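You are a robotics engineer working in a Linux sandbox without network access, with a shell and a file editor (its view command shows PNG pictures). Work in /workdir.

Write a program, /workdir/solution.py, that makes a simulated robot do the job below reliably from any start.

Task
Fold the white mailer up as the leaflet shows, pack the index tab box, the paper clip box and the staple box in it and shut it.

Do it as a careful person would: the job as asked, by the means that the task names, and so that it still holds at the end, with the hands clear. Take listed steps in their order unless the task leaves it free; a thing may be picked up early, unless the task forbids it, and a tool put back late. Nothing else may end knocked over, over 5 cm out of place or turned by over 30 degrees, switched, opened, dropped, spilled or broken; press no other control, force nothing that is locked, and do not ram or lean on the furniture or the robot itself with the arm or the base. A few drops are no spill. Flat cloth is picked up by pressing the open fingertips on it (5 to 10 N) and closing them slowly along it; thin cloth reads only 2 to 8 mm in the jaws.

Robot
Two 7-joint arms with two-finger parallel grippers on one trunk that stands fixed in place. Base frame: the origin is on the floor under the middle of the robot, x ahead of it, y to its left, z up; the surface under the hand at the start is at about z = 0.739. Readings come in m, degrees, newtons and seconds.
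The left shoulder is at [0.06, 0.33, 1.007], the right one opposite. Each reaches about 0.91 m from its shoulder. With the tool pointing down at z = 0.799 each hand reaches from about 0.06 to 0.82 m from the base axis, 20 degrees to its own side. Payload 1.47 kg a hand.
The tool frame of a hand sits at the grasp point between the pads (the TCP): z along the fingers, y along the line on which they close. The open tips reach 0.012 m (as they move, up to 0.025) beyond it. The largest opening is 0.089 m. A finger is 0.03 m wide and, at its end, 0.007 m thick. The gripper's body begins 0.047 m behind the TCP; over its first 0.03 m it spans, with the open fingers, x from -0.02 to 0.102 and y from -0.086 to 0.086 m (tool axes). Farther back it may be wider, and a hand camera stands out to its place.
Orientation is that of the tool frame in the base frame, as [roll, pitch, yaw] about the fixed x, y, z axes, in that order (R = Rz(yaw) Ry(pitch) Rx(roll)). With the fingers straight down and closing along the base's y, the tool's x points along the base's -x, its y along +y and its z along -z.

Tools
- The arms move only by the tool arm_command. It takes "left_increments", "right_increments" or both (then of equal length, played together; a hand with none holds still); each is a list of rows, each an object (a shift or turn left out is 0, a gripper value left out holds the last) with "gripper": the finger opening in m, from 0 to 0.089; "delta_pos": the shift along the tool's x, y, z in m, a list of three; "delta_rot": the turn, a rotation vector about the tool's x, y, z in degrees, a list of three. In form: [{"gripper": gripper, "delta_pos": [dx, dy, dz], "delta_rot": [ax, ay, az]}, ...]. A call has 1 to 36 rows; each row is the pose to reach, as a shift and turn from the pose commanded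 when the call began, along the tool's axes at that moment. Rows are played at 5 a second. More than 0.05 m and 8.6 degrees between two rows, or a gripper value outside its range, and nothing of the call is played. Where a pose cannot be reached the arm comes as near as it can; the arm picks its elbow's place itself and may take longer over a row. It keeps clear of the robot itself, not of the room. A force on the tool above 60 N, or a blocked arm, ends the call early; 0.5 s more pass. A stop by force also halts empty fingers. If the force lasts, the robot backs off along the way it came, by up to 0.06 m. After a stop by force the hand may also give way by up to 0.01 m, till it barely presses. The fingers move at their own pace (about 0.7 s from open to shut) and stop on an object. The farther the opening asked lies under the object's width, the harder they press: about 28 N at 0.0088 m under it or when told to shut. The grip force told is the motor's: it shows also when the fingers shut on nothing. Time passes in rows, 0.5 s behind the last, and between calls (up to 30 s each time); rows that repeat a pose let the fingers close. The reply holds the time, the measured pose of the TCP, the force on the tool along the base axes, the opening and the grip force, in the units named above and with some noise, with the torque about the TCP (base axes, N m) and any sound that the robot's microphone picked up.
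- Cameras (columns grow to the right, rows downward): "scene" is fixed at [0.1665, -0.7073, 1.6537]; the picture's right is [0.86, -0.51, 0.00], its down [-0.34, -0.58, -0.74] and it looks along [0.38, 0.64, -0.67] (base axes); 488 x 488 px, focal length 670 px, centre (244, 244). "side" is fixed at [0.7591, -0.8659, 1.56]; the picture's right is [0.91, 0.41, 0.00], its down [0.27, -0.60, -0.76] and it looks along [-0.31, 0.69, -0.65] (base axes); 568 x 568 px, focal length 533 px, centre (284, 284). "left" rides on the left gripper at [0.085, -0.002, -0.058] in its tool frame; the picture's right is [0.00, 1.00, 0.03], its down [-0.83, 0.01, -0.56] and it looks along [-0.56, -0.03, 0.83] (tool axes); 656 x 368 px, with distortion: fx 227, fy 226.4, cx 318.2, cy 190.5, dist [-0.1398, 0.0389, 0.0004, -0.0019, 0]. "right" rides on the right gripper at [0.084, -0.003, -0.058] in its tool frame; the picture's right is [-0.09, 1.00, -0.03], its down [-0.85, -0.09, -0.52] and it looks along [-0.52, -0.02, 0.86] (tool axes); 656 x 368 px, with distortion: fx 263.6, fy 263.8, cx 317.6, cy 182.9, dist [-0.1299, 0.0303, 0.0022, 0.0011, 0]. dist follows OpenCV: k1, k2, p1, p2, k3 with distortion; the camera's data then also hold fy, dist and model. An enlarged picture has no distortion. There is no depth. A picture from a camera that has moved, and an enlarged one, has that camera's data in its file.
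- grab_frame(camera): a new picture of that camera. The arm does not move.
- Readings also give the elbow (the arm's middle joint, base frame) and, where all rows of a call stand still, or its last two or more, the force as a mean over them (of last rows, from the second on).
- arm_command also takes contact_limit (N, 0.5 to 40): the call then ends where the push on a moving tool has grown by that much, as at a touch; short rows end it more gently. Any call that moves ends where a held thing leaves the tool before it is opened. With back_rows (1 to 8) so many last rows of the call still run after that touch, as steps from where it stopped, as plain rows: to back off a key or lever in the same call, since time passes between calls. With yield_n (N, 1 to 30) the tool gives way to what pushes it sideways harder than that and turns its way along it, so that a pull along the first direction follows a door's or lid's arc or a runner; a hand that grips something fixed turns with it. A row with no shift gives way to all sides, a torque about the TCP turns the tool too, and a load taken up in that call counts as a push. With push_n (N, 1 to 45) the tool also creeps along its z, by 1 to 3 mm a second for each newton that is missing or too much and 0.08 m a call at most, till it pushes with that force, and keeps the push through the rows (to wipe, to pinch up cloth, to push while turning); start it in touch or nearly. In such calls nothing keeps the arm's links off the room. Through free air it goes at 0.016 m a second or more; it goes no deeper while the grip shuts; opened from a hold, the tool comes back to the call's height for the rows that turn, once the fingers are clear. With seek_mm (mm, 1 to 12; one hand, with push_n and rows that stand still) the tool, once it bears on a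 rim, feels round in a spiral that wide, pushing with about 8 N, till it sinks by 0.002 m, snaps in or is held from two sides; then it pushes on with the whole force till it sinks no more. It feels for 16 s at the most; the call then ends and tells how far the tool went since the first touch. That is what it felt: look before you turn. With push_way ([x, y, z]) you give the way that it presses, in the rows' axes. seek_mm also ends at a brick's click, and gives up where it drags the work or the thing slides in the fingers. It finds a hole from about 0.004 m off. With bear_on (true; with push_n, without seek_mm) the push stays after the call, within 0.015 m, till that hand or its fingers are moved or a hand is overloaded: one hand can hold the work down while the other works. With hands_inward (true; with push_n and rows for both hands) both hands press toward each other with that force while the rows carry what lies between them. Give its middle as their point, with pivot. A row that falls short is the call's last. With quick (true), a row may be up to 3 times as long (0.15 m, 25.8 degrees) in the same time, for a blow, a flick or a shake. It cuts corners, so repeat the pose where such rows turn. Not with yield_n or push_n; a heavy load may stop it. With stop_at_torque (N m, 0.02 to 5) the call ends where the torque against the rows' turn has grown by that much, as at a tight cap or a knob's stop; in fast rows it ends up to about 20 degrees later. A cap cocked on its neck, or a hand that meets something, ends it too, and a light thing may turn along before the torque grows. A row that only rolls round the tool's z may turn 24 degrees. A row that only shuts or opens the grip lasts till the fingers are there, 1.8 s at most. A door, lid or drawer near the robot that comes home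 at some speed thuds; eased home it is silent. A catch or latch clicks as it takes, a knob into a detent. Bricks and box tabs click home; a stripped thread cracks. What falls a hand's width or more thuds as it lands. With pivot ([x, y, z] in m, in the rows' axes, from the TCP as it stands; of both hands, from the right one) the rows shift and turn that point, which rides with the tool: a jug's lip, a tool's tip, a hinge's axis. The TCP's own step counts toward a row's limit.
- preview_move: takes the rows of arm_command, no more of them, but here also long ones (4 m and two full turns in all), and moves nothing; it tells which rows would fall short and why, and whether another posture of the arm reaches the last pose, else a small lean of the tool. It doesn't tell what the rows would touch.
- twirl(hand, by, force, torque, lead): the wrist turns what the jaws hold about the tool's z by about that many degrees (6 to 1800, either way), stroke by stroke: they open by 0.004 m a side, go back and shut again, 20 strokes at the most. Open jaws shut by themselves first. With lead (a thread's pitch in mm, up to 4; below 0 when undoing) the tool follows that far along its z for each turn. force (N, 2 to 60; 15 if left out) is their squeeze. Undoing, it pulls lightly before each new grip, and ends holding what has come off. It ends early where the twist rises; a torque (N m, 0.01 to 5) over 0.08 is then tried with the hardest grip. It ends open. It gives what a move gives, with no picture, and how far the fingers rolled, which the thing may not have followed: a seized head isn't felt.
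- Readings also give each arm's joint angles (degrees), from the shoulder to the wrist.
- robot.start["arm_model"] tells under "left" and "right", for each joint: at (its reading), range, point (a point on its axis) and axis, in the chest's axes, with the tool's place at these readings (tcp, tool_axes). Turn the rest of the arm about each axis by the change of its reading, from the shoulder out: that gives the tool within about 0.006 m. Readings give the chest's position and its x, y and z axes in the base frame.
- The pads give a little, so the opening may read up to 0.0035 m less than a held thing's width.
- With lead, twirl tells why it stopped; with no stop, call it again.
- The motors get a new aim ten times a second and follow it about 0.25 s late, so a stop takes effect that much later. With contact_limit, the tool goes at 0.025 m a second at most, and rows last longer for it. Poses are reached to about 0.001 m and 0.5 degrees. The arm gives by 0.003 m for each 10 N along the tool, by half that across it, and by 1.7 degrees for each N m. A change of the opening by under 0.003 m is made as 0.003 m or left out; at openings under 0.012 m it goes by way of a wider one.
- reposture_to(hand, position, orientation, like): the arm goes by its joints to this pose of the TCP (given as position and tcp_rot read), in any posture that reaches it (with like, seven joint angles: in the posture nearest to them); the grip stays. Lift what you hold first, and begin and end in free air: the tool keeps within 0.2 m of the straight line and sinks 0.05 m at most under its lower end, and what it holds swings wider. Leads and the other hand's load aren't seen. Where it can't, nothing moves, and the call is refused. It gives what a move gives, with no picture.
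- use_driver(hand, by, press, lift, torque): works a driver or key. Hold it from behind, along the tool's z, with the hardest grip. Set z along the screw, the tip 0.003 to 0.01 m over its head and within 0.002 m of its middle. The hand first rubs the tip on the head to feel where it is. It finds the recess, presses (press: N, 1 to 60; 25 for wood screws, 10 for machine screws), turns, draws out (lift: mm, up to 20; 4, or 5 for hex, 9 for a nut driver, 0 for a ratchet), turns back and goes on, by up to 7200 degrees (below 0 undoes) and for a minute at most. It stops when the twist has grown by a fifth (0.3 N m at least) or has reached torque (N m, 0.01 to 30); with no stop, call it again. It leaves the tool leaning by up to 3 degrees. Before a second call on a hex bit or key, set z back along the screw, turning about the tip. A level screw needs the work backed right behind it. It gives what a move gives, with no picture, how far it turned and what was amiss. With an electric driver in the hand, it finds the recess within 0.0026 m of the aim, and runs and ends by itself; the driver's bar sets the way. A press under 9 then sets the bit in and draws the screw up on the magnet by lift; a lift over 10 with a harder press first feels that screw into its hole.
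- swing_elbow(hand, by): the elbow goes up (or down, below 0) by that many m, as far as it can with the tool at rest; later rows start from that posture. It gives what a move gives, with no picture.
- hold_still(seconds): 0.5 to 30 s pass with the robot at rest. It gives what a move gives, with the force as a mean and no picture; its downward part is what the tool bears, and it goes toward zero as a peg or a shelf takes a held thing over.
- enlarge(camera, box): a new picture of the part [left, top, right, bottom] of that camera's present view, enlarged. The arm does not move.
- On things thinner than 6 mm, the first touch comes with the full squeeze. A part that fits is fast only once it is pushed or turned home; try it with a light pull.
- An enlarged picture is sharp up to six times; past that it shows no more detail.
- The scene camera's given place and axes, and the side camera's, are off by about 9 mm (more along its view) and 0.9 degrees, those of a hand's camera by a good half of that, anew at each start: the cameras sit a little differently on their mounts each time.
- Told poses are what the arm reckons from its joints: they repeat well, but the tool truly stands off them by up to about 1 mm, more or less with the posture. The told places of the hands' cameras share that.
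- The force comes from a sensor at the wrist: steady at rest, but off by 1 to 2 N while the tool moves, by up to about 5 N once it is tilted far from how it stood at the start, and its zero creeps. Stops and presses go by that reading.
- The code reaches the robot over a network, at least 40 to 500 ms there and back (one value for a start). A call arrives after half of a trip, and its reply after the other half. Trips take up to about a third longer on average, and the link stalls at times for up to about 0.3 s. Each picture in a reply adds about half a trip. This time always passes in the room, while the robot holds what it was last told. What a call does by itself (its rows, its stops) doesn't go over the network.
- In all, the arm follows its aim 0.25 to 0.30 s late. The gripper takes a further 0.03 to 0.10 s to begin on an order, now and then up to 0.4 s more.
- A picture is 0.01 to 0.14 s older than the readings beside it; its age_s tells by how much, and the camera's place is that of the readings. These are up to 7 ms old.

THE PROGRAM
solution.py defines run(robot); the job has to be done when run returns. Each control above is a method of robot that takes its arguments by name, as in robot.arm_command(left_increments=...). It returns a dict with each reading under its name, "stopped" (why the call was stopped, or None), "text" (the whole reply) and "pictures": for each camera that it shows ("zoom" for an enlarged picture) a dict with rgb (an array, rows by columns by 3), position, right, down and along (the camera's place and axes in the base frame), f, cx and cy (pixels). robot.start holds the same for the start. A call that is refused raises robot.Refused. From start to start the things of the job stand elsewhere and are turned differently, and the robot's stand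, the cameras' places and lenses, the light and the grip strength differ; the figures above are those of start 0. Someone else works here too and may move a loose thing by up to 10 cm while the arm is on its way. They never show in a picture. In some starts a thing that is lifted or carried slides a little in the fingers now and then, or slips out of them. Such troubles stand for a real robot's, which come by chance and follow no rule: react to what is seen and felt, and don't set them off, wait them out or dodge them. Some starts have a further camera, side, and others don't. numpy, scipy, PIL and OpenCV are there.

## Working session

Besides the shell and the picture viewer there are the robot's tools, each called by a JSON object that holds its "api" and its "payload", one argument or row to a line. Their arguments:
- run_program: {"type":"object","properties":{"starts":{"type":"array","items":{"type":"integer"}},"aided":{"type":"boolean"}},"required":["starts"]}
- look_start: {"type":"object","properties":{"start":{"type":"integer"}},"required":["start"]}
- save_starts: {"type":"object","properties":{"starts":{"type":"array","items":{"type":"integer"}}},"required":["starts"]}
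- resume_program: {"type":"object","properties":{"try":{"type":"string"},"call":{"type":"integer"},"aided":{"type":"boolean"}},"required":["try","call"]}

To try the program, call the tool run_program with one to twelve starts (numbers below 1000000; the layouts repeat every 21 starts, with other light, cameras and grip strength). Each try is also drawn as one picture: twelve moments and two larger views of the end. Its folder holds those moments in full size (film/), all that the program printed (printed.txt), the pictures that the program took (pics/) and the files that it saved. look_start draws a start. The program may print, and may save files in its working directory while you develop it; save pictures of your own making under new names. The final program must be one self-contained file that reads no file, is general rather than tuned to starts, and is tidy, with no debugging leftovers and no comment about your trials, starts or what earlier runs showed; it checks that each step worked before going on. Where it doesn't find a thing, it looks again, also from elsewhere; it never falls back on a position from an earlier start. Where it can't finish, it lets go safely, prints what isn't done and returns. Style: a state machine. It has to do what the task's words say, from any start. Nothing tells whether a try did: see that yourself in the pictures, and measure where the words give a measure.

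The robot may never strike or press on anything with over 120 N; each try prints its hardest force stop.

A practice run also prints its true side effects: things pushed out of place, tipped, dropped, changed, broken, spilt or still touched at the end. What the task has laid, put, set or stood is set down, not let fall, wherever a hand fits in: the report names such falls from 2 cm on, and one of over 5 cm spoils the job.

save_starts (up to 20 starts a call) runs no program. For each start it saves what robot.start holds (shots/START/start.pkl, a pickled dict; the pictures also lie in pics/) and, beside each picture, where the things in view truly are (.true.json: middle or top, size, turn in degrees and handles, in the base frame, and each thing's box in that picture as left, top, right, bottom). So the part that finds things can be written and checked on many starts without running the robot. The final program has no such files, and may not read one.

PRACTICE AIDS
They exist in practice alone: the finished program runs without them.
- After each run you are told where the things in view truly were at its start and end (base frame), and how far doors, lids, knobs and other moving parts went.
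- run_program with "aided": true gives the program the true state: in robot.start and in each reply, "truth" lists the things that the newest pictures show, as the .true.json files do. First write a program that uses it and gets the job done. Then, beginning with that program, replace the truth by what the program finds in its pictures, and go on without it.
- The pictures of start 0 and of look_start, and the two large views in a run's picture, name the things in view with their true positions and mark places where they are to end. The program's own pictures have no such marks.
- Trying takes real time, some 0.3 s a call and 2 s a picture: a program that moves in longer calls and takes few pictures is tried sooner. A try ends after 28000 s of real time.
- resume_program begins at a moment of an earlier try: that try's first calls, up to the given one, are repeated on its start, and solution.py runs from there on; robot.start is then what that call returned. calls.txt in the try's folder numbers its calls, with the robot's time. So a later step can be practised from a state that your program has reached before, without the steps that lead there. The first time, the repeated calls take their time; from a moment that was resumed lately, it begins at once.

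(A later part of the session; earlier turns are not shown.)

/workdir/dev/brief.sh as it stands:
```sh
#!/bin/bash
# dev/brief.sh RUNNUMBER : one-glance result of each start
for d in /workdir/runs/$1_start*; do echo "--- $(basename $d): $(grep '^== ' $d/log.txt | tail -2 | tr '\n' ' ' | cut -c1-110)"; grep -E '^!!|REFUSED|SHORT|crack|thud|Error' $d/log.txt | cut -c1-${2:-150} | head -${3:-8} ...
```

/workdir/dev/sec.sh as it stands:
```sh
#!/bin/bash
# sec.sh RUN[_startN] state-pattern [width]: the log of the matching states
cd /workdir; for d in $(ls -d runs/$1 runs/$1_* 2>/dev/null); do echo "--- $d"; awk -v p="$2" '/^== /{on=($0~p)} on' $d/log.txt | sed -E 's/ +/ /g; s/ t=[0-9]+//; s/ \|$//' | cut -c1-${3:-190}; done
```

```bash
cd /workdir && cat src/f_fold.py
```

```text
# ---------------------------------------------------------------- bringing the blank into place

PIVOT = np.array([0, 0.04, 0])          # the middle of the smallest circle round the blank
WORK_YAW = 90


def pad_pose(mailer, point, R, outwards, g, side=1):
    """The pose that sets the lower edge of the outer finger's pad at a point."""
    return mailer.pose(point, R, g, Y * g / 2 * np.sign(R[:, 1] @ outwards), side)


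def way_to_work_place(scene):
    """The blank at each step of sliding to the work place and then turning there.

    The work place is as near as it can be with the lid's right wing still on the desk."""
    mailer = scene.mailer
    for goal in np.linspace((0.49, -0.01), (0.52, -0.04), 5):
        if scene.plan.read(scene.margin, goal + (-0.185, -0.104)) > 0.01:
            break
    start, turn = mailer.to_base(PIVOT)[:2], wrap(WORK_YAW - mailer['yaw'])
    steps = [(place, 0) for place in np.linspace(start, goal, int(norm(goal - start) / 0.015) + 2)]
    steps += [(goal, angle) for angle in np.linspace(0, turn, int(abs(turn) / 5) + 2)]
    way = []
    for place, angle in steps:
        x, y = place - (rot(UP, mailer['yaw'] + angle) @ PIVOT)[:2]
        way.append(mailer.altered(dict(x=x, y=y, yaw=mailer['yaw'] + angle)))
    return way


def feel_desk(hands, poses, doubt=0.0014):
    """Lower open fingers till they touch the desk. Returns how far under these poses each went."""
    hands.play({side: [pose._replace(p=pose.p + UP * (doubt + z)) for z in (0.007, 0.002)] for side, pose in poses.items()})
    free = {side: hands[side].force[2] for side in poses}
    depths, feeling = {}, list(poses)
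    for depth in np.arange(-doubt, doubt + 0.004, 0.0007):
        depths.update(dict.fromkeys(feeling, depth))
        hands.play({side: [poses[side]._replace(p=poses[side].p - UP * depth)] for side in feeling})
        feeling = [side for side in feeling if hands[side].force[2] - free[side] < 1.2]
        if not feeling:
            return depths
    raise Failure('the fingers did not meet the desk')


def place_blank(scene, hands):
    """Cage the blank between two finger pads in opposite inside corners, and steer it."""
    mailer = scene.mailer

    def cage(blank, side, corner, flips, gap=0, z=0):
        corner = side * np.r_[corner, 0]
        R = hand_axes(flips[side > 0] - 45 * corner[0] * corner[1], 6, bearing(corner))
        return pad_pose(blank, corner * (0.153 + gap, 0.067 + gap, 0) + UP * z, R, corner, 0.06)

    def workable(*grip):
        return list(takewhile(lambda blank: all(hands[side].reaches(cage(blank, side, *grip)) for side in SIDES)
                              and (blank.axes @ np.r_[grip[0] * np.array([0.153, 0.067]), 0])[1] > 0.05,
                              way_to_work_place(scene)))

    for _ in range(8):
        goal = way_to_work_place(scene)[-1]
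        if norm(goal.origin - mailer.origin) < 0.012 and abs(goal['yaw'] - mailer['yaw']) < 4:
            return
        grip = max(product(product(SIDES, SIDES), product((0, 180), repeat=2)), key=lambda grip: (
            len(workable(*grip)),
            -sum(np.dot(hands[side].strain(cage(mailer, side, *grip)), (500, 1)) ** 2 for side in SIDES)))
        scene.turn_hands({side: cage(mailer, side, *grip) for side in SIDES})
        scene.approach(lambda: {side: [cage(mailer, side, *grip, 0.008, z) for z in (0.12, 0.04)] for side in SIDES})
        way = workable(*grip)
        if not way:
            continue
        depths = feel_desk(hands, {side: cage(mailer, side, *grip, 0.008) for side in SIDES}, 0.004)
        hands.play({side: [cage(blank, side, *grip, 0, 0.0007 - depths[side]) for blank in way] for side in SIDES})
        mailer.state.update(way[-1].state)
        hands.fly({side: [cage(mailer, side, *grip, 0.004), cage(mailer, side, *grip, 0.008, 0.12)] for side in SIDES})
        scene.locate()
    raise Failure('the blank did not come to the work place')


def calibrate(scene, hands):
    """Learn each arm's own error from a touch of the desk, and its camera's from close views of the blank."""
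    mailer = scene.mailer

    def by_blank(side, z):
        return pad_pose(mailer, [0.23, -0.1, z], hand_axes(-90, 4, 0), X, 0.06, side)

    scene.turn_hands({side: by_blank(side, 0) for side in SIDES})
    scene.approach(lambda: {side: [by_blank(side, 0.03)] for side in SIDES})
    feel_desk(hands, {side: by_blank(side, 0) for side in SIDES}, 0.004)
    rises = {side: by_blank(side, 0).p[2] - hands[side].pose.p[2] for side in SIDES}
    hands.fly({side: [by_blank(side, 0.03)] for side in SIDES})
    views = []
    for point, axes in (((0.12, -0.02, 0.03), (-90,)), ((0.12, 0.06, 0.05), (0,)), ((0.21, 0.04, 0.1), (-150,)),
                        ((0.16, 0.03, 0.22), (-60, 15, 0)), ((0.21, -0.07, 0.12), (-90, 45, 0))):
        hands.fly({side: [mailer.pose(point, hand_axes(*axes), side=side)] for side in SIDES})
        views += hands.look(*SIDES)
    before = {side: hands[side].errors[6:].copy() for side in SIDES}
    for side in SIDES:
        hands[side].errors[8] += rises[side]
    fit(mailer, views, dict(x=0.005, y=0.005, yaw=2), (10, 6, 3, 1.5, 1.5), [hands[side].errors for side in SIDES])
    for side, arm in hands.arms.items():
        arm.aim = arm.shifted(arm.errors[6:] - before[side])
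    if agreement(mailer, views) < scene.SURE:
        raise Failure('the views of the blank do not agree')


# ---------------------------------------------------------------- folding the tray

def fingertip(mailer, point, normal, R, side=1):
    """Shut fingers that just touch a face at a point."""
    return mailer.pose(point, R, 0, np.r_[-FINGER * np.clip((normal @ R)[:2] * 8, -1, 1), 0], side)


def hold_pose(mailer, side, spot, R, z=0):
    """Shut fingers on the flat board."""
    return mailer.pose([*spot, BOARD + FINGER @ abs(R[2, :2]) + z + 0.08 * sin(mailer['base'])], R, side=side)


def hold_down(scene, hands, side, spot, R):
    scene.mailer.state['base'] = 0
    hands.go(side, *(hold_pose(scene.mailer, side, spot, R, z) for z in (0.008, 0.002, -0.001)), step=0.012)
    hands.bear_down(side, 38)


def hold_side_panel(scene, hands, side):
    """Let one hand pin the blank down by its flat side panel, and bring the other one to wait."""
    mailer, spot, R = scene.mailer, (0.146, 0), hand_axes(-90, 45, 0)
    if hands[side].bearing_on:
        return
    scene.approach(lambda: {side: [scene.ready(side), hold_pose(mailer, side, spot, R, 0.02)]})
    hold_down(scene, hands, side, spot, R)
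    if hands[-side].bearing_on:
        hands.lift_off(-side)
    hands.fly({-side: [scene.ready(-side)]})


class FreeEdge:
    """A panel's edge that lies on the desk, some length outwards from a point of its hinge."""

    def __init__(self, mailer, hinge, outwards, length, camera, g=0.06, lean=4.2):
        self.mailer, self.hinge, self.outwards, self.length, self.g = mailer, np.r_[hinge, 0.], outwards, length, g
        self.R = hand_axes(camera, lean, camera + 90 * np.sign(sin(bearing(outwards) - camera)))

    def pad(self, out, z, angle=0):
        """The pad's lower edge keeps in line with the edge of the panel, which stands at an angle."""
        axis = np.cross(self.R[:, 0], rot(np.cross(self.outwards, UP), angle) @ self.R[:, 0])
        R = from_rotvec(np.degrees(axis)) @ self.R
        return pad_pose(self.mailer, self.hinge + self.outwards * out + UP * z, R, self.outwards, self.g)

    def hover(self, z):
        return self.pad(self.length + 0.007, z)

    def pry(self, hands, side, push, top, slant=0):
        """Press the pad on the edge, towards the hinge, and lift the panel by friction.

        slant: how far the edge's normal points along x."""
        arm = hands[side]

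        def radial(angle):
            return self.outwards * cos(angle) + UP * sin(angle)

        def pressing(angle, force):
            lift = radial(angle + 90) * min(0.2, angle * 0.017) / self.length
            radius = self.length * (1 - 0.014 * min(angle / 30, 1) ** 2) - 0.00017 * force
            pose = self.pad(radius * cos(angle), radius * sin(angle), angle)
            return pose._replace(p=pose.p + arm.give(self.mailer.axes @ (lift - (radial(angle) + X * slant) * force)))

        free = arm.force
        self.hinge[2] -= feel_desk(hands, {side: self.hover(0)})[side] + 0.0002
        hands.go(side, pressing(0, 0), pressing(0, push / 2))
        for angles, force in ((0,), push + 1), ((0,), push + 1), ((1, 2), push), ((5, 9, 14), push), ((19, 24), push):
            hands.go(side, *(pressing(angle, force) for angle in angles))
            felt = (arm.force - free) @ self.mailer.axes @ radial(angles[-1])
            self.length -= np.clip((force - felt) * 0.0006, -0.002, 0.002)
        hands.go(side, *(pressing(angle, push * (1.35 - angle / 80)) for angle in np.linspace(30, top, 4)))
        z = self.length * sin(top * 0.45)
        hands.go(side, pressing(top * 0.85, push * 0.4), pressing(top * 0.65, push / 4), pressing(top / 2, 0),
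                 self.pad(self.length + 0.01, z), self.pad(self.length + 0.01, z + 0.03))
        arm.settle()


def pry_wall(scene, hands, edge, *how):
    """Pry a long wall up while the other hand pins the base down."""
    spot, R = (0, 0.03), hand_axes(-90, 35, 0)
    if not hands[1].bearing_on:
        scene.turn_hands({1: scene.ready(1), -1: edge.hover(0)})
        scene.approach(lambda: {1: [hold_pose(scene.mailer, 1, spot, R, 0.02)], -1: [edge.hover(0.08)]})
        hold_down(scene, hands, 1, spot, R)
    scene.approach(lambda: {-1: [edge.hover(0.08), edge.hover(0.025)]})
    edge.pry(hands, -1, *how)
    hands.fly({-1: [edge.hover(0.1)]})


def lift_front(scene, hands):
    """Raise the front wall's edge far enough for a finger to get behind it."""
    pry_wall(scene, hands, FreeEdge(scene.mailer, (-0.04, -0.054), -Y, 0.065, 180), 11.5, 52)
    scene.check({'front': (14, 8, 60)})


def lift_back(scene, hands):
    """The same for the back wall, which is lifted with the lid by a wing's edge."""
    if scene.mailer['back'] < 9:
        pry_wall(scene, hands, FreeEdge(scene.mailer, (-0.104, 0.054), Y, 0.155, 196, 0.08, 3), 8, 54, -0.36)
        scene.mailer.state['back'] = 13
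        hold_side_panel(scene, hands, -1)
        scene.check({'back': (13, 9, 60)})


def sweep_wall(scene, hands, way, length, keys):
    """Fold a long wall well past upright with shut fingers, for it springs back.

    Each key holds the wall's angle, the finger's x, its depth under the edge and its two leans."""
    arm, out, wall = hands[-1], way * Y, 'back' if way > 0 else 'front'

    def finger(angle, x, depth, lean, sideways, press=0):
        R = rot(X, -way * lean) @ hand_axes(180, sideways, 0)
        radial, normal = out * cos(angle) + UP * sin(angle), out * sin(angle) - UP * cos(angle)
        edge = np.array([x, way * 0.054, BOARD / 2]) + radial * length + normal * BOARD / 2
        upwards = out * sin(lean) + UP * cos(lean) if angle < 90 - lean else radial
        return scene.mailer.pose(edge - upwards * depth + (out * cos(lean) - UP * sin(lean)) * (FINGER[1] - press), R)

    keys = [key for key in keys if key[0] > scene.mailer[wall] - 7]
    angle, x, depth, lean, sideways = keys[0][:5]
    above = finger(angle, x, depth, lean, sideways, -0.015)
    above = above._replace(p=above.p + UP * 0.06)
    hands.fly({-1: [above._replace(g=arm.aim.g), above, finger(angle, x, depth - 0.003, lean, sideways, -0.012)]})
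    hands.go(-1, *(finger(*key) for key in keys), step=0.04)
    push_way = unit(arm.give(scene.mailer.axes @ (-UP - 0.4 * out))) @ arm.aim.R
    hands.go(-1, *[arm.aim] * 7, push_n=22, push_way=push_way.tolist())
    arm.aim = arm.shifted(-arm.give(arm.force))
    back = [(150, *keys[-1][1:5])] + [key[:5] for key in keys[-2::-1] if key[0] > 72] + [(68, *keys[0][1:5])]
    hands.go(-1, *(finger(*key) for key in back))
    hands.fly({-1: [arm.shifted(UP * (0.1 if way > 0 else 0.045))]})
    scene.mailer.state.update({(wall + ' ear', side): -10 for side in SIDES})


def fold_back(scene, hands):
    hold_side_panel(scene, hands, 1)
    keys = [(angle, 0.112, 0.018, 25, 10) for angle in (12, 18, 26, 35, 45, 55, 65, 77, 89, 101)]
    keys += [(112, 0.105, 0.025, 25, 5), (122, 0.075, 0.04, 22, 0), (129, 0.045, 0.07, 17, 0),
             (135, 0.02, 0.103, 10, 0), (146, 0.02, 0.106, 5, 0)]
    sweep_wall(scene, hands, 1, 0.157, keys)
    hands.fly({-1: [scene.mailer.pose(point, hand_axes(180)) for point in ([0.05, -0.05, 0.26], [-0.03, -0.135, 0.12])]})
    scene.check({'back': (78, 66, 100), 'lid': (6, -10, 30)})
    scene.mailer.locked.add('base')


def fold_front(scene, hands):
    hold_side_panel(scene, hands, 1)
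    sweep_wall(scene, hands, -1, 0.065, [(angle, 0.03, min(0.008 + angle / 15000, 0.012), 7, -20, 0.001)
                                        for angle in range(14, 147, 12)])
    hands.fly({-1: [scene.mailer.pose([-0.19, -0.1, 0.13], hand_axes(-110)), scene.ready(-1)]})
    scene.check({'front': (78, 66, 100)})


def fold_ears(scene, hands, side):
    """Fold both ears of a side flat against their walls, from where they spring back to square."""
    mailer, R = scene.mailer, hand_axes(-90, 45, 0)
    hold_side_panel(scene, hands, -side)
    for wall, way, tilts in ('front', -1, (10, 0, 0, 0)), ('back', 1, (-10, 0, 2, 24)):
        upright = max(mailer[wall], 76)
        up, inwards = way * Y * cos(upright) + UP * sin(upright), UP * cos(upright) - way * Y * sin(upright)

        def finger(angle, gap=0):
            tilted = rot(X, np.interp(angle, (0, 50, 115, 170), tilts)) @ R
            behind = X * sin(angle) - inwards * cos(angle)
            point = ((0.0905, way * 0.054, 0) + up * 0.008 + (X * cos(angle) + inwards * sin(angle)) * 0.037
                     + behind * (FINGER @ abs(behind @ tilted)[:2] + BOARD / 2 + gap))
            point[2] = 0.011 + 0.05 * cos(upright) * max(0, sin(angle))
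            return mailer.pose(point, tilted, side=side)

        start = mailer[wall + ' ear', side] - 4
        if start > 76:
            continue
        way_in = [[0.17, way * 0.02, 0.03]] + [[0.17, way * 0.09, 0.03], [0.145, way * 0.095, 0.02]] * int(start < 20)
        scene.approach(lambda: {side: [mailer.pose(point, R, side=side) for point in way_in]})
        hands.go(side, finger(start, 0.01), *map(finger, np.linspace(start, 176, 13)), finger(176))
        hands.go(side, *map(finger, (161, 135)),
                 *(mailer.pose(point, R, side=side) for point in ([0.075, 0, 0.05], [0.09, 0, 0.072], [0.13, 0, 0.065])))
    hands.fly({side: [scene.ready(side)]})
    scene.check({'front': (68, 46, 90), 'back': (67, 46, 90),
                 ('front ear', side): (89, 78, 115), ('back ear', side): (89, 78, 115)})


def lift_side(scene, hands, side):
    """Pry a side's edge off the desk."""
    if sum(scene.mailer[panel, side] for panel in ('outer', 'rim', 'inner')) > 14:
        return
    edge = FreeEdge(scene.mailer, (side * 0.162, -0.025), side * X, 0.07, -90)
    scene.approach(lambda: {side: [edge.hover(0.08), edge.hover(0.02)]})
    edge.pry(hands, side, 8, 55)
    scene.check({('inner', side): (19, 11, 70)})


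class EarGrip:
    """The right hand's jaws, level on the slanting tops of its ears. Closing, they draw the long walls up."""

    def __init__(self, scene, hands):
        self.scene, self.hands, self.force = scene, hands, 27
        hands.lift_off(-1)
        scene.approach(lambda: {-1: [scene.mailer.pose([0.17, 0, 0.07], hand_axes(-90, 45, 0), side=-1),
                                     self.pose(self.walls(), 0, (0.05, 0, 0.03)), self.pose(self.walls(), 0, UP * 0.012)]})
        self.drawn = self.walls()
        hands.go(-1, *(self.pose(self.drawn, force) for force in np.linspace(-2, self.force, 4)))

    def walls(self):
        return np.array([self.scene.mailer['front'], self.scene.mailer['back']])

    def pose(self, walls, force, shift=0):
        a, b = np.c_[[0.092] * 2, (0.054 + 0.054 * cos(walls) - 0.039 * sin(walls)) * (-1, 1),
                     BOARD / 2 + 0.054 * sin(walls) + 0.039 * cos(walls)] + shift
        R = rot(X, bearing((b - a)[1:])) @ hand_axes(180, 86, 0)
        pose = self.scene.mailer.pose((a + b) / 2, R, min(norm(b - a) - 2 * FINGER[1], WIDEST), (-FINGER[0], 0, -0.016), -1)
        return pose._replace(p=pose.p + self.hands[-1].give(-UP * force))

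    def draw(self, goal, leeway):
        """Draw till both walls are seen to stand at this angle."""
        for _ in range(4):
            lack = goal - self.walls()
            if abs(lack).max() < leeway:
                return
            steps = np.linspace(self.drawn, np.minimum(self.drawn + lack, 99), max(int(abs(lack.sum()) / 5), 1) + 1)
            self.hands.go(-1, *(self.pose(walls, self.force) for walls in steps[1:]))
            self.drawn = steps[-1]
            self.scene.check(dict.fromkeys(('front', 'back'), (goal, 46, 100)))


def at_side(mailer, side, x, z, lean, g):
    """The pose that puts the inner fingertip at a place by a side, with the wrist leaning outwards."""
    return pad_pose(mailer, [x, -0.014, z], rot(Y, lean) @ hand_axes(-90, 7, -90), -X, g, side)


def round_hinge(mailer, side, z, angle, radius, lean=40, g=0):
    """The fingertip at a place about the side's lower or upper hinge, which is at height z."""
    return at_side(mailer, side, 0.093 + radius * cos(angle), z + radius * sin(angle), lean, g)


def roll_pose(mailer, side, angle, lean, radius=0.05):
    """One finger keeps the outer wall upright while the other holds the inner wall at an angle."""
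    top = np.array([0.093, 0.067])
    rim = 90 + np.interp(angle, (180, 225), (55, 80))
    normal, closing = np.array([sin(angle), -cos(angle)]), np.array([-cos(lean), sin(lean)])
    x, z = inner = (top + 0.0065 * np.array([cos(rim), sin(rim)]) + radius * np.array([cos(angle), sin(angle)])
                    + normal * (BOARD / 2 + 0.005 * max(0, -normal @ closing)))
    g = max((inner - top) @ closing + BOARD / 2, (top[0] - x + BOARD / 2) / cos(lean))
    return at_side(mailer, side, x, z, lean, g)


def astride(mailer, side, x, z, g):
    """The jaws across a side wall."""
    return mailer.pose([x, -0.012, z], hand_axes(-90, 7, -90), g, side=side)


def raise_side(scene, hands, side):
    """Take a side up on shut fingers. They keep near its edge, so that only the lowest crease yields."""
    mailer = scene.mailer
    at = partial(round_hinge, mailer, side, 0)
    hands.fly({side: [at(30, 0.17, g=hands[side].aim.g), at(19, 0.187), at(10, 0.18)]})
    hands.go(side, at(3, 0.157), at(2.8, 0.147), at(3, 0.136), at(8.5, 0.1305), at(19, 0.127), at(29, 0.125),
             *(at(angle, 0.122) for angle in range(40, 101, 12)), at(89, 0.091), step=0.014)
    mailer.state.update({('rim', side): 5, ('inner', side): 22})
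    scene.check({('outer', side): (88, 65, 115)})


def sprung(mailer, side):
    """Whether a side has been rolled and has come open again."""
    return mailer['rim', side] + mailer['inner', side] > 55


def fold_rim(scene, hands, side):
    """Fold the first of the two creases on top, which takes a push close to it, and open the jaws over it."""
    mailer = scene.mailer
    low, at = partial(round_hinge, mailer, side, 0), partial(round_hinge, mailer, side, 0.067)
    if sprung(mailer, side):
        outer = np.clip(mailer['outer', side] - 15, 20, 60)
        hands.fly({side: [low(70, 0.15, g=hands[side].aim.g), low(outer, 0.12), low(outer, 0.12)]})
        hands.go(side, *(low(angle, 0.065) for angle in np.linspace(outer, 84, 6)), low(91, 0.0705), low(95, 0.06))
    else:
        hands.go(side, at(100, 0.017), at(116, 0.018), at(132, 0.018), at(148, 0.019), at(164, 0.02), at(180, 0.021, 32))
    hands.go(side, at(200, 0.024, 20))
    hands.go(side, at(198, 0.036, 0), *(at(192, 0.05, -24, g) for g in np.linspace(0, 0.073, 7)), at(192, 0.05, 12, 0.073))


def roll_side(scene, hands, side):
    """Roll the inner wall over the ears and pinch it upright. Returns whether its tabs have caught."""
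    mailer, arm = scene.mailer, hands[side]
    wall, thickness = partial(astride, mailer, side), 0.024
    hands.go(side, *(roll_pose(mailer, side, *key) for key in ((198, 12), (210, 8), (225, 4), (240, 0), (252, 0))))
    if arm.pose.p[2] > arm.aim.p[2] + 0.007:
        raise Failure('the inner wall is jammed')
    hands.go(side, wall(0.08, 0.025, 0.034), wall(0.08, 0.009, 0.034))
    for _ in range(6):
        hands.go(side, *[wall(0.0945 - max(thickness - 0.014, 0.0095) / 2, 0.009, 0)] * 2)
        thickness = min(arm.pose.g, 0.03)
        hands.go(side, wall(0.0945 - thickness / 2, 0.009, thickness + 0.004))
        if thickness < 0.0105:
            break
    hands.go(side, wall(0.088, 0.013, 0.032), wall(0.082, 0.016, 0.05), wall(0.082, 0.016, 0.05), wall(0.082, 0.083, 0.05))
    angles = {('outer', side): 90, ('rim', side): 80, ('inner', side): 100}
    mailer.state.update(angles)
    scene.locate(angles)
    return sum(mailer[name] for name in angles) > 250


def lock_side(scene, hands, side, steady=lambda: None):
    """Roll a side and press its tabs into their slots."""
    mailer, arm = scene.mailer, hands[side]
    wall = partial(astride, mailer, side, 0.088)
    for _ in range(3):
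        hands.heard = ''
        steady()
        fold_rim(scene, hands, side)
        if roll_side(scene, hands, side) or 'click' in hands.heard:
            hands.go(side, *[wall(0.083, 0)] * 3, wall(0.072, 0))
            hands.go(side, arm.shifted(arm.give(-UP * 42)), step=0.003)
            hands.go(side, wall(0.071, 0), wall(0.086, 0))
        if 'click' in hands.heard:
            angles = {'front': 89, 'back': 89, ('front ear', side): 90, ('back ear', side): 90,
                      ('outer', side): 90, ('rim', side): 94, ('inner', side): 86}
            mailer.state.update(angles)
            return mailer.locked.update(angles)
        hands.fly({side: [wall(0.14, 0.05)]})
        scene.check({('outer', side): (52, 25, 100), ('rim', side): (46, -30, 130), ('inner', side): (56, 10, 130)})
    raise Failure('the tabs did not click home')


def on_wall(mailer, side, gap, out=0):
    return fingertip(mailer, [0.091 + out, -0.015, 0.0685 + gap], UP, hand_axes(-90, 50, 0), side)


def hold_wall(scene, hands, side, force):
    """Pin the tray down by the top of a finished side wall."""
    arm = hands[side]
    hands.go(side, on_wall(scene.mailer, side, 0.012), on_wall(scene.mailer, side, 0.002))
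    hands.go(side, arm.shifted(arm.give(-UP * force) - UP * 0.002), step=0.005)


def spread_ears(scene, hands, side):
    """Open the jaws between a side's ears, so that they stand inside the line of the outer wall."""
    def between(x, z, g):
        return scene.mailer.pose([x, 0, z], hand_axes(180, 70, 0), g, side=side)

    hands.fly({side: [between(0.125, 0.06, 0.01), between(0.115, 0.028, 0.01)]})
    hands.go(side, *(between(x, 0.028, g) for x, g in (
        (0.09, 0.01), (0.075, 0.02), (0.06, 0.04), (0.058, 0.06), (0.058, 0.08), (0.058, WIDEST), (0.058, WIDEST),
        (0.058, 0.04), (0.075, 0.02), (0.115, 0.02))), between(0.15, 0.07, 0.02))


def fold_first_side(scene, hands):
    """The rim comes down only if both long walls stand within two degrees or so of their final angle."""
    hold_side_panel(scene, hands, -1)
    lift_side(scene, hands, 1)
    grip = EarGrip(scene, hands)
    grip.draw(80, 5)
    if not sprung(scene.mailer, 1):
        raise_side(scene, hands, 1)
    lock_side(scene, hands, 1, partial(grip.draw, 88.3, 1.3))
    hands.lift_off(-1)
    hands.fly({-1: [hands[-1].shifted(scene.mailer.axes @ X * -0.06)]})


def fold_second_side(scene, hands):
    scene.approach(lambda: {1: [on_wall(scene.mailer, 1, 0.015)]})
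    hold_wall(scene, hands, 1, 36)
    if not sprung(scene.mailer, -1):
        if scene.mailer['outer', -1] < 10:
            spread_ears(scene, hands, -1)
        lift_side(scene, hands, -1)
        raise_side(scene, hands, -1)
    lock_side(scene, hands, -1)
    hands.lift_off(1)


def place_tray(scene, hands):
    """Draw the tray nearer by a side wall, to where both hands reach round the lid."""
    mailer = scene.mailer
    wall = partial(astride, mailer, 1, 0.09)
    scene.approach(lambda: {1: [wall(0.09, 0.035)], -1: [scene.ready(-1)]})
    hands.go(1, wall(0.04, 0.035), wall(0.04, 0.035), wall(0.04, 0), wall(0.04, 0))
    mailer.state.update(x=0.45, y=0, yaw=WORK_YAW)
    hands.go(1, wall(0.042, 0), wall(0.04, 0), wall(0.04, 0.035), wall(0.09, 0.035))
    hands.fly({1: [scene.ready(1)]})
    scene.locate()
```

```bash
cd /workdir && cat src/a_base.py src/e_scene.py src/i_run.py
```

```text
"""Fold the white mailer up, pack the three small boxes in it and shut it.

Lengths are in metres, angles in degrees, forces in newtons. The mailer frame has its origin on
the desk under the middle of the base panel, y towards the lid and z up. The work is done with
the lid towards the robot, so that the left hand serves side +1 (+x) and the right hand side -1.
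"""
import re
from collections import Counter, namedtuple
from contextlib import suppress
from copy import copy
from functools import partial
from itertools import product, takewhile

import cv2
import numpy as np
from scipy.ndimage import binary_fill_holes
from scipy.spatial import ConvexHull
from scipy.spatial.transform import Rotation

X, Y, UP = np.eye(3)
SIDES = (1, -1)
Pose = namedtuple('Pose', 'p R g')      # place and axes of the TCP, finger opening


class Failure(Exception):
    """A step did not work."""


# ---------------------------------------------------------------- geometry

def sin(a):
    return np.sin(np.radians(a))


def cos(a):
    return np.cos(np.radians(a))


def bearing(v):
    return np.degrees(np.arctan2(v[1], v[0]))


def wrap(a):
    return (a + 180) % 360 - 180


def norm(v):
    return np.linalg.norm(v, axis=-1)


def unit(v):
    return np.asarray(v, float) / norm(v)[..., None]


def rot(axis, a):
    x, y, z = axis
    K = np.array([[0, -z, y], [z, 0, -x], [-y, x, 0]])
    return np.eye(3) + sin(a) * K + (1 - cos(a)) * K @ K


def from_rotvec(v):
    return Rotation.from_rotvec(v, degrees=True).as_matrix()


def to_rotvec(R):
    return Rotation.from_matrix(R).as_rotvec(degrees=True)


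def hand_axes(camera, lean=0, towards=0):
    """Fingers down, camera at one bearing, the wrist leaning towards another."""
    return rot([-sin(towards), cos(towards), 0], lean) @ rot(UP, camera) @ np.diag([1., -1, -1])


def mirror(side, R):
    """Tool axes that are given for side +1, for either side."""
    return R if side > 0 else np.diag([-1., 1, 1]) @ R @ np.diag([1., -1, 1])


# ---------------------------------------------------------------- the robot

FINGER = np.array([0.0155, 0.0055])     # half width and thickness of a fingertip
WIDEST = 0.089


def tip_length(g):
    """How far the fingertips stand beyond the TCP at this opening."""
    return np.sqrt(0.055 ** 2 - (g / 2 - 0.009) ** 2) - 0.03


def hand_blocks(g):
    """Low and high corners of boxes, in the tool frame, that cover a hand."""
    tip, half = tip_length(g), g / 2
    blocks = [((-0.024, -0.05, -0.08), (0.024, 0.05, -0.045)), ((-0.056, -0.052, -0.3), (0.042, 0.052, -0.077))]
    for side in SIDES:
        for x, y0, y1, z0, z1 in ((0.018, half - 0.002, half + 0.014, tip - 0.04, tip + 0.002),
                                  (0.018, half - 0.008, half + 0.026, tip - 0.062, tip - 0.036),
                                  (0.018, 0, 0.054 + 0.38 * g, -0.08, tip - 0.056)):
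            y0, y1 = sorted((side * y0, side * y1))
            blocks.append(((-x, y0, z0), (x, y1, z1)))
    return np.array(blocks)


class Arm:
    """An arm's model, its latest readings and the pose that it was last told."""
    STIFFNESS = np.array([1800, 1500, 900, 900, 1000, 900, 800.])

    def __init__(self, name, start):
        self.name = name
        self.model = start['arm_model'][name]
        self.chest = np.array(start['chest position'])
        self.shoulder = self.chest + self.model['point'][0]
        self.errors = np.zeros(9)       # the camera's shift and turn on its mount, and the arm's shift
        self.bearing_on = False
        self.read(start)
        self.aim = self.pose._replace(g=min(max(self.pose.g, 0), WIDEST))
        self.trust = 1

    def read(self, reply):
        R = Rotation.from_euler('xyz', reply[self.name + '_tcp_rot'], degrees=True).as_matrix()
        self.pose = Pose(reply[self.name + '_position'] + self.errors[6:], R, reply[self.name + '_opening'])
        self.force = np.array(reply[self.name + '_ft_force'])
        self.squeeze = reply[self.name + '_grasp_force']
        self.joints = reply[self.name + '_joint angles']

    def forget_aim(self):
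        self.aim = self.pose._replace(g=self.aim.g)
        self.trust = 0

    def settle(self):
        """In free air the measured pose scatters about the commanded one."""
        self.trust = 1 if norm(self.pose.p - self.aim.p) > 0.003 else min(self.trust + 1, 4)
        turn = from_rotvec(to_rotvec(self.pose.R @ self.aim.R.T) / self.trust)
        self.aim = Pose(self.aim.p + (self.pose.p - self.aim.p) / self.trust, turn @ self.aim.R, self.aim.g)

    def tip(self):
        return self.pose.p + self.pose.R[:, 2] * tip_length(self.pose.g)

    def shifted(self, by, g=None):
        return Pose(self.aim.p + by, self.aim.R, self.aim.g if g is None else g)

    def forward(self, joints):
        """The tool's place, its axes and the Jacobian."""
        R, t, points, axes = np.eye(3), self.chest, [], []
        for point, axis, at, q in zip(self.model['point'], unit(self.model['axis']), self.model['at'], joints):
            points.append(R @ point + t)
            axes.append(R @ axis)
            turn = rot(axis, q - at)
            R, t = R @ turn, t + R @ (point - turn @ point)
        p = R @ self.model['tcp'] + t
        return p, R @ np.transpose(self.model['tool_axes']), np.c_[np.cross(axes, p - points), axes].T

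    def posture(self, pose):
        """Joint angles for a pose, with the elbow straight up."""
        way = bearing(pose.p - 0.25 * pose.R[:, 2] - self.shoulder)
        q = np.array([way * self.model['axis'][0][2], 15, 0, 110, 0, 60, 0])
        for _ in range(80):
            p, R, J = self.forward(q)
            J[:, 2] = 0
            miss = np.r_[pose.p - p, np.radians(to_rotvec(pose.R @ R.T))]
            step = np.degrees(J.T @ np.linalg.solve(J @ J.T + 1e-4 * np.eye(6), miss))
            q += step / max(1, abs(step).max() / 17)
        return wrap(q)

    def strain(self, pose):
        """Distance from shoulder to wrist, and the wrist's roll, that a pose calls for."""
        x, y, z = (pose.p - 0.247 * pose.R[:, 2] - self.shoulder) @ pose.R
        return np.hypot(np.hypot(x, y) - 0.076, z), abs(bearing((x, y)))

    def reaches(self, pose):
        stretch, roll = self.strain(pose)
        return 0.13 < stretch < 0.642 and roll < 150

    def drawn_in(self, pose):
        """The pose, moved towards the shoulder at its height till it is well within reach."""
        while self.strain(pose)[0] > 0.61:
            pose = pose._replace(p=pose.p + 0.01 * unit((self.shoulder - pose.p) * (1, 1, 0)))
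        return pose

    def give(self, force):
        """The shift of the aim that makes the tool press with this force."""
        J = self.forward(self.joints)[2][:3]
        return (J / self.STIFFNESS) @ J.T @ force + 0.00026 * np.asarray(force)

    def lean_and_roll(self, pose):
        """Tool axes as a lean and a bearing that never winds the camera past the shoulder."""
        axis = np.cross(-UP, pose.R[:, 2])
        lean = axis / max(norm(axis), 1e-9) * bearing((-pose.R[2, 2], norm(axis)))
        outwards = bearing(pose.p - 0.2 * pose.R[:, 2] - self.shoulder)
        return np.r_[lean[:2], outwards + wrap(bearing(from_rotvec(-lean) @ pose.R[:, 0]) - outwards)]

    def leg(self, a, b, count):
        """So many poses on the way from a to b."""
        u, v = self.lean_and_roll(a), self.lean_and_roll(b)
        poses = []
        for t in np.arange(1, count + 1) / count:
            w = u + (v - u) * t
            poses.append(Pose(a.p + (b.p - a.p) * t, from_rotvec([w[0], w[1], 0]) @ hand_axes(w[2]), b.g))
        return poses

    def rows_for(self, a, b, step):
        count = int(norm(b.p - a.p) / step) + 1
        while True:
            poses = [a] + self.leg(a, b, count)
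            turn = max(norm(to_rotvec(p.R.T @ q.R)) for p, q in zip(poses, poses[1:]))
            if turn < 8.3:
                return count
            count = max(count + 1, int(count * turn / 8.3))


class Hands:
    """Moves both arms through poses in the base frame."""

    def __init__(self, robot):
        self.robot = robot
        self.arms = {1: Arm('left', robot.start), -1: Arm('right', robot.start)}
        self.heard = ''

    def __getitem__(self, side):
        return self.arms[side]

    def take(self, reply):
        for arm in self.arms.values():
            arm.read(reply)
        self.heard += reply['text'].partition('heard')[2].partition('\n')[0]
        return reply

    def play(self, ways, step=0.03, carrying=False, **limits):
        """Go through the poses of each side's way, in time with each other. True after a touch."""
        length = max(len(way) for way in ways.values())
        ways = {self[side]: list(way) + [way[-1]] * (length - len(way)) for side, way in ways.items()}
        while any(ways.values()):
            rows = {arm: [arm.aim] for arm in ways}
            for goals in zip(*ways.values()):
                count = max(arm.rows_for(rows[arm][-1], goal, step) for arm, goal in zip(ways, goals))
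                for arm, goal in zip(ways, goals):
                    rows[arm] += arm.leg(rows[arm][-1], goal, count)
            reply = self.command({arm: way[1:37] for arm, way in rows.items()}, limits)
            done = 37
            if reply['stopped']:
                if 'left the tool' in reply['text']:
                    if carrying:
                        raise Failure('it slipped out of the fingers')
                    done = int(reply['text'].split('stopped in row ')[1].split()[0].strip(':'))
                elif 'contact_limit' in limits:
                    return True
                else:
                    raise Failure('an arm was stopped: %s' % reply['stopped'])
            ways = {arm: way[done:] for arm, way in rows.items()}
        return False

    def command(self, rows, limits):
        increments = {}
        for arm, poses in rows.items():
            p0, R0, _ = arm.aim
            increments[arm.name + '_increments'] = [
                dict(delta_pos=((p - p0) @ R0).tolist(), delta_rot=to_rotvec(R0.T @ R).tolist(),
                     gripper=float(np.clip(g, 0, WIDEST))) for p, R, g in poses]
        reply = self.take(self.robot.arm_command(**increments, **limits))
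        for arm, poses in rows.items():
            arm.aim, arm.bearing_on = poses[-1], 'bear_on' in limits
            if reply['stopped'] or 'push_n' in limits or re.search('now the measured|out of reach', reply['text']):
                arm.forget_aim()
        return reply

    def go(self, side, *poses, **options):
        return self.play({side: poses}, **options)

    def fly(self, ways):
        """A quick move that ends in free air."""
        self.play(ways, step=0.045)
        if any(norm(self[side].pose.p - self[side].aim.p) > 0.0025 for side in ways):
            self.play({side: [self[side].aim] for side in ways})
        for side in ways:
            self[side].settle()

    def unwind(self, side, pose):
        """Go to a pose high above the desk and take the plain posture there."""
        arm = self[side]
        try:
            self.take(self.robot.reposture_to(
                hand=arm.name, position=(pose.p - arm.errors[6:]).tolist(), like=arm.posture(pose).tolist(),
                orientation=Rotation.from_matrix(pose.R).as_euler('xyz', degrees=True).tolist()))
            arm.forget_aim()
        except self.robot.Refused:
            pass
        self.fly({side: [pose]})

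    def bear_down(self, side, force):
        """Press down from where the hand is, and go on pressing."""
        arm = self[side]
        way = unit(arm.give(-UP)) @ arm.aim.R
        self.go(side, *[arm.aim] * 6, push_n=force, push_way=way.tolist(), bear_on=True)

    def lift_off(self, side, height=0.03):
        """Take the load off the hand without dragging, then raise it."""
        arm = self[side]
        unload = arm.give(arm.force)
        self.go(side, arm.shifted(unload), arm.shifted(unload + UP * height))
        arm.settle()

    def let_go(self):
        """Free both hands and draw them back, last the one that pins the mailer down."""
        for side, arm in sorted(self.arms.items(), key=lambda item: item[1].force[2]):
            unload, g = arm.give(arm.force), min(arm.pose.g + 0.025, WIDEST) if arm.pose.g > 0.002 else 0
            with suppress(Failure, self.robot.Refused):
                self.go(side, *[arm.shifted(unload, g)] * 3, arm.shifted(unload + 0.03 * UP - 0.07 * arm.aim.R[:, 2], g),
                        step=0.012)
                arm.settle()

    def look(self, *sides):
        views = []
        for side in sides:
            name = self[side].name
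            picture = self.robot.grab_frame(camera=name)['pictures'][name]
            views.append(View(picture, self[side].errors, [arm.pose for arm in self.arms.values()]))
        return views




class Scene:
    """What is known of the mailer, the boxes and the desk, kept up to date from pictures."""
    VIEWPOINTS = [((0.48, 0.25, 1.08), (0, 25, 180)), ((0.56, 0.2, 1.03), (75, 15, 230)),
                  ((0.55, 0.3, 1.02), (-70, 45, 130)), ((0.55, 0.17, 1.0), (0, 0, 0)),
                  ((0.62, 0.2, 1.08), (0, 50, 180)), ((0.42, 0.45, 1.05), (30, 30, 200))]
    SURE = 0.65

    def __init__(self, hands):
        self.hands = hands
        self.mailer = self.plan = self.margin = None
        self.boxes, self.packed, self.views = {}, [], []

    def look_round(self):
        """Take the hands from one high viewpoint to the next; yields all views so far."""
        self.views = []
        for place, axes in self.VIEWPOINTS:
            poses = {side: Pose(np.multiply(place, (1, side, 1)), hand_axes(*np.multiply(axes, (side, 1, side))), 0)
                     for side in SIDES}
            if self.views:
                self.hands.fly({side: [pose] for side, pose in poses.items()})
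            else:
                for side, pose in poses.items():
                    self.hands.unwind(side, pose)
            self.views = self.views + self.hands.look(*SIDES)
            yield self.views

    def survey(self):
        """Find everything. The flat blank also shows how the cameras sit and how high the desk is."""
        for views in self.look_round():
            if len(views) < 8:
                continue
            mailer = self.mailer = find_blank(views[:2] + views[6:], 0.74)
            fit(mailer, views, dict(x=0.02, y=0.02, z=0.01, yaw=3), (12, 8, 5, 3, 1.5, 1.5),
                [self.hands[side].errors for side in SIDES])
            self.boxes = {name: find_box(SmallBox(name, 0, 0, mailer['z'], 0), views, mailer) for name in BOX_SIZES}
            if min(agreement(mailer, views), *(sureness(box, views, mailer) for box in self.boxes.values())) > self.SURE:
                self.plan = Plan(mailer['z'], 0.005)
                self.margin = desk_margin(self.plan, views, mailer, self.boxes.values())
                return
        raise Failure('the flat mailer and the three boxes were not all found')

    def locate(self, unsure=()):
        """Look how the mailer lies and is folded. Returns how far it is from where it was thought to be."""
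        self.views = self.hands.look(*SIDES)
        found = find_mailer(self.mailer, self.views, unsure)
        if agreement(found, self.views) < self.SURE:
            raise Failure('the mailer is not seen as it should be')
        moved = norm(found.to_base(X / 10) - self.mailer.to_base(X / 10))
        self.mailer.state.update(found.state)
        return moved

    def find_again(self):
        """Study the mailer afresh from beside it. If it is not there, seek it from high up first."""
        def study():
            self.turn_hands({side: self.ready(side) for side in SIDES})
            self.hands.fly({side: [self.ready(side)] for side in SIDES})
            self.locate(PANELS)

        try:
            study()
        except Failure:
            self.rise()
            *_, views = self.look_round()
            self.mailer.state.update(find_mailer(self.mailer, views, ()).state)
            study()

    def check(self, folds):
        """Look whether panels stand as they should. folds: name -> (likely, least, greatest) angle."""
        self.mailer.state.update({name: angles[0] for name, angles in folds.items()})
        self.locate(folds)
        for name, (_, least, greatest) in folds.items():
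            if not least <= self.mailer[name] <= greatest:
                raise Failure('the panel %s stands at %d degrees' % (name, self.mailer[name]))

    def locate_box(self, name, views):
        """Whether these views show a box for sure; its place is then brought up to date."""
        box = find_box(self.boxes[name], views, self.mailer)
        if sureness(box, views, self.mailer) > self.SURE:
            self.boxes[name] = box
        return self.boxes[name] is box

    def approach(self, ways):
        """Fly along ways(), and follow the mailer if it has been moved in the meantime."""
        self.hands.fly(ways())
        for _ in range(3):
            if self.locate() < 0.005:
                return
            self.hands.fly({side: way[-1:] for side, way in ways().items()})
        raise Failure('the mailer does not keep still')

    def headroom(self):
        """The height at which a hand passes over everything."""
        return self.mailer['z'] + (0.28 if self.mailer['back'] > 20 else 0.18)

    def rise(self):
        top = self.headroom()
        ways = {side: [arm.drawn_in(arm.shifted(UP * (top - arm.aim.p[2])))]
                for side, arm in self.hands.arms.items() if arm.aim.p[2] < top - 0.01}
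        if ways:
            self.hands.fly(ways)

    def turn_hands(self, poses):
        """Turn the hands as in these poses, high up and each out on its own side."""
        def outside(side, pose):
            place = pose.p[0], side * max(side * pose.p[1], 0.26), self.headroom()
            return self.hands[side].drawn_in(pose._replace(p=np.array(place)))

        self.rise()
        self.hands.fly({side: [outside(side, arm.aim)] for side, arm in self.hands.arms.items()})
        for side, pose in poses.items():
            self.hands.unwind(side, outside(side, pose))

    def ready(self, side):
        """Where a hand waits beside the mailer, clear of all panels and with a good view of them."""
        return self.mailer.pose([0.21, -0.07, 0.12], hand_axes(-90, 45, 0), side=side)


# ---------------------------------------------------------------- the state machine

ATTEMPTS = 4
State = namedtuple('State', 'action then after_failure', defaults=[None])
STATES = {
    'find the things': State(lambda scene, hands: scene.survey(), 'make room'),
    'make room': State(make_room, 'place the blank', 'find the things'),
    'place the blank': State(place_blank, 'calibrate', 'find the things'),
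    'calibrate': State(calibrate, 'lift the front wall', 'find the things'),
    'lift the front wall': State(lift_front, 'lift the back wall', 'place the blank'),
    'lift the back wall': State(lift_back, 'fold the back wall'),
    'fold the back wall': State(fold_back, 'fold the front wall', 'lift the back wall'),
    'fold the front wall': State(fold_front, 'fold the first ears'),
    'fold the first ears': State(partial(fold_ears, side=-1), 'fold the other ears'),
    'fold the other ears': State(partial(fold_ears, side=1), 'lock the first side'),
    'lock the first side': State(fold_first_side, 'lock the other side'),
    'lock the other side': State(fold_second_side, 'place the tray'),
    'place the tray': State(place_tray, 'pack the index tab box'),
    'pack the index tab box': State(partial(pack, name='index tab box'), 'pack the paper clip box'),
    'pack the paper clip box': State(partial(pack, name='paper clip box'), 'pack the staple box'),
    'pack the staple box': State(partial(pack, name='staple box'), 'fold the wings'),
    'fold the wings': State(fold_wings, 'tuck the flap in'),
    'tuck the flap in': State(tuck_in, 'press the lid home', 'fold the wings'),
    'press the lid home': State(press_lid, None),
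}


def run(robot):
    hands = Hands(robot)
    scene = Scene(hands)
    state, failures, upset = 'find the things', Counter(), False
    while state:
        try:
            if upset and state != 'find the things':
                scene.find_again()
            STATES[state].action(scene, hands)
            state, upset = STATES[state].then, False
        except (Failure, robot.Refused) as trouble:
            print('Could not %s: %s.' % (state, trouble))
            hands.let_go()
            failures[state] += 1
            if failures[state] == ATTEMPTS:
                print('Not done: %s.' % ', '.join(list(STATES)[list(STATES).index(state):]))
                return
            state, upset = STATES[state].after_failure or state, True
    print('The mailer is folded, packed and shut.')
```

```bash
cd /workdir && dev/brief.sh 085; dev/sec.sh 085_start107 'fold the front' 200
```

```text
--- 085_start107: == END == time 336 real 481 cpu 34 
!! FAILURE fold the front wall : the panel front stands at 127 degrees
!! FAILURE fold the front wall : the panel front stands at 60 degrees
--- 085_start109: == place the tray call 340 t=556 == time 556 real 855 cpu 48 
--- 085_start110: == place the tray call 408 t=705 == time 705 real 1045 cpu 56 
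!! FAILURE lift the back wall : the panel back stands at 0 degrees
--- 085_start112: == place the tray call 351 t=568 == time 568 real 863 cpu 46 
--- 085_start117: == place the tray call 388 t=605 == time 605 real 899 cpu 47 
--- runs/085_start107
== fold the front wall call 198
#199 sweep_wall R(29.9 -134.0 7.8) F(-0 -1 1)
#200 sweep_wall R(29.0 -21.0 38.7) F(-0 -7 7) | fe+=-3 front=138
#201 sweep_wall R(29.0 -17.5 35.8) F(-0 -9 19) | fe+=-8 fe-=-7 front=142
#202 sweep_wall R(30.6 -84.5 48.2) F(0 0 0) | fe+=-1 fe-=-1 front=77
#203 sweep_wall R(31.3 -86.4 93.2) F(0 -0 1)
#204 sweep_wall R(31.4 -86.5 92.9) F(0 -0 1)
#205 fold_front R(-210.2 -70.9 119.3) F(1 0 1)
 look26 0.71 err(-0.2 -0.4 -0.1) front=128/77 fe+=-13/-1 fe-=-11/-1 be-=-3/-8
 CHECK FAILED the panel front stands at 127 degrees
!! FAILURE fold the front wall : the panel front stands at 127 degrees
#208 let_go R(-259.0 -76.4 199.0) F(0 -0 1)
#209 let_go L(192.9 1.4 83.9) F(-0 0 0)
#210 rise L(193.9 1.3 262.3) F(-0 -0 0) R(-259.1 -77.0 262.1) F(-0 -0 1)
#211 turn_hands L(250.1 0.7 263.5) F(-0 0 -0) R(-259.1 -76.8 262.2) F(0 0 1)
#212 unwind L(248.4 -70.8 263.4) F(-0 -0 0)
#213 unwind L(249.4 -70.5 262.9) F(-0 -0 0)
#214 unwind R(-236.5 -69.5 262.5) F(-0 -0 1) | be-=-1
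#215 unwind R(-236.6 -69.5 262.4) F(0 -0 1)
#216 study L(209.5 -70.3 119.2) F(-0 0 0) R(-209.4 -70.3 120.8) F(0 -0 1)
 look27 0.74 err(-0.2 -0.1 -0.1) front=130/77 fe+=-14/-1 fe-=-9/-1
== fold the front wall call 218
#219 approach L(146.6 -0.3 26.9) F(0 0 -0)
 look28 0.68 err(-0.0 0.1 0.0) front=125/77 fe+=-11/-1 fe-=-11/-1
#222 hold_down L(146.0 0.4 6.1) F(-0 0 1)
#223 bear_down L(146.0 0.3 5.9) F(-1 3 43)
#224 hold_side_panel R(-210.4 -69.9 120.7) F(0 0 1)
#225 sweep_wall R(30.4 -42.8 48.9) F(0 0 1)
#226 sweep_wall R(29.8 -14.7 32.1) F(1 0 1)
#227 sweep_wall R(27.3 0.9 7.1) F(-1 -3 12)
#228 sweep_wall R(30.1 -83.3 46.8) F(0 0 1) | front=48
#229 sweep_wall R(30.5 -84.5 91.2) F(0 0 0) | front=60
#230 sweep_wall R(30.8 -84.8 91.5) F(0 0 1)
#231 fold_front R(-210.0 -70.2 119.7) F(0 -0 1)
 look29 0.83 err(0.1 0.1 -0.1) 
 CHECK FAILED the panel front stands at 60 degrees
!! FAILURE fold the front wall : the panel front stands at 60 degrees
#234 let_go R(-259.5 -70.2 199.9) F(0 1 1)
#235 let_go L(194.1 1.4 84.2) F(-0 -0 -0) | x=536 y=-10
```

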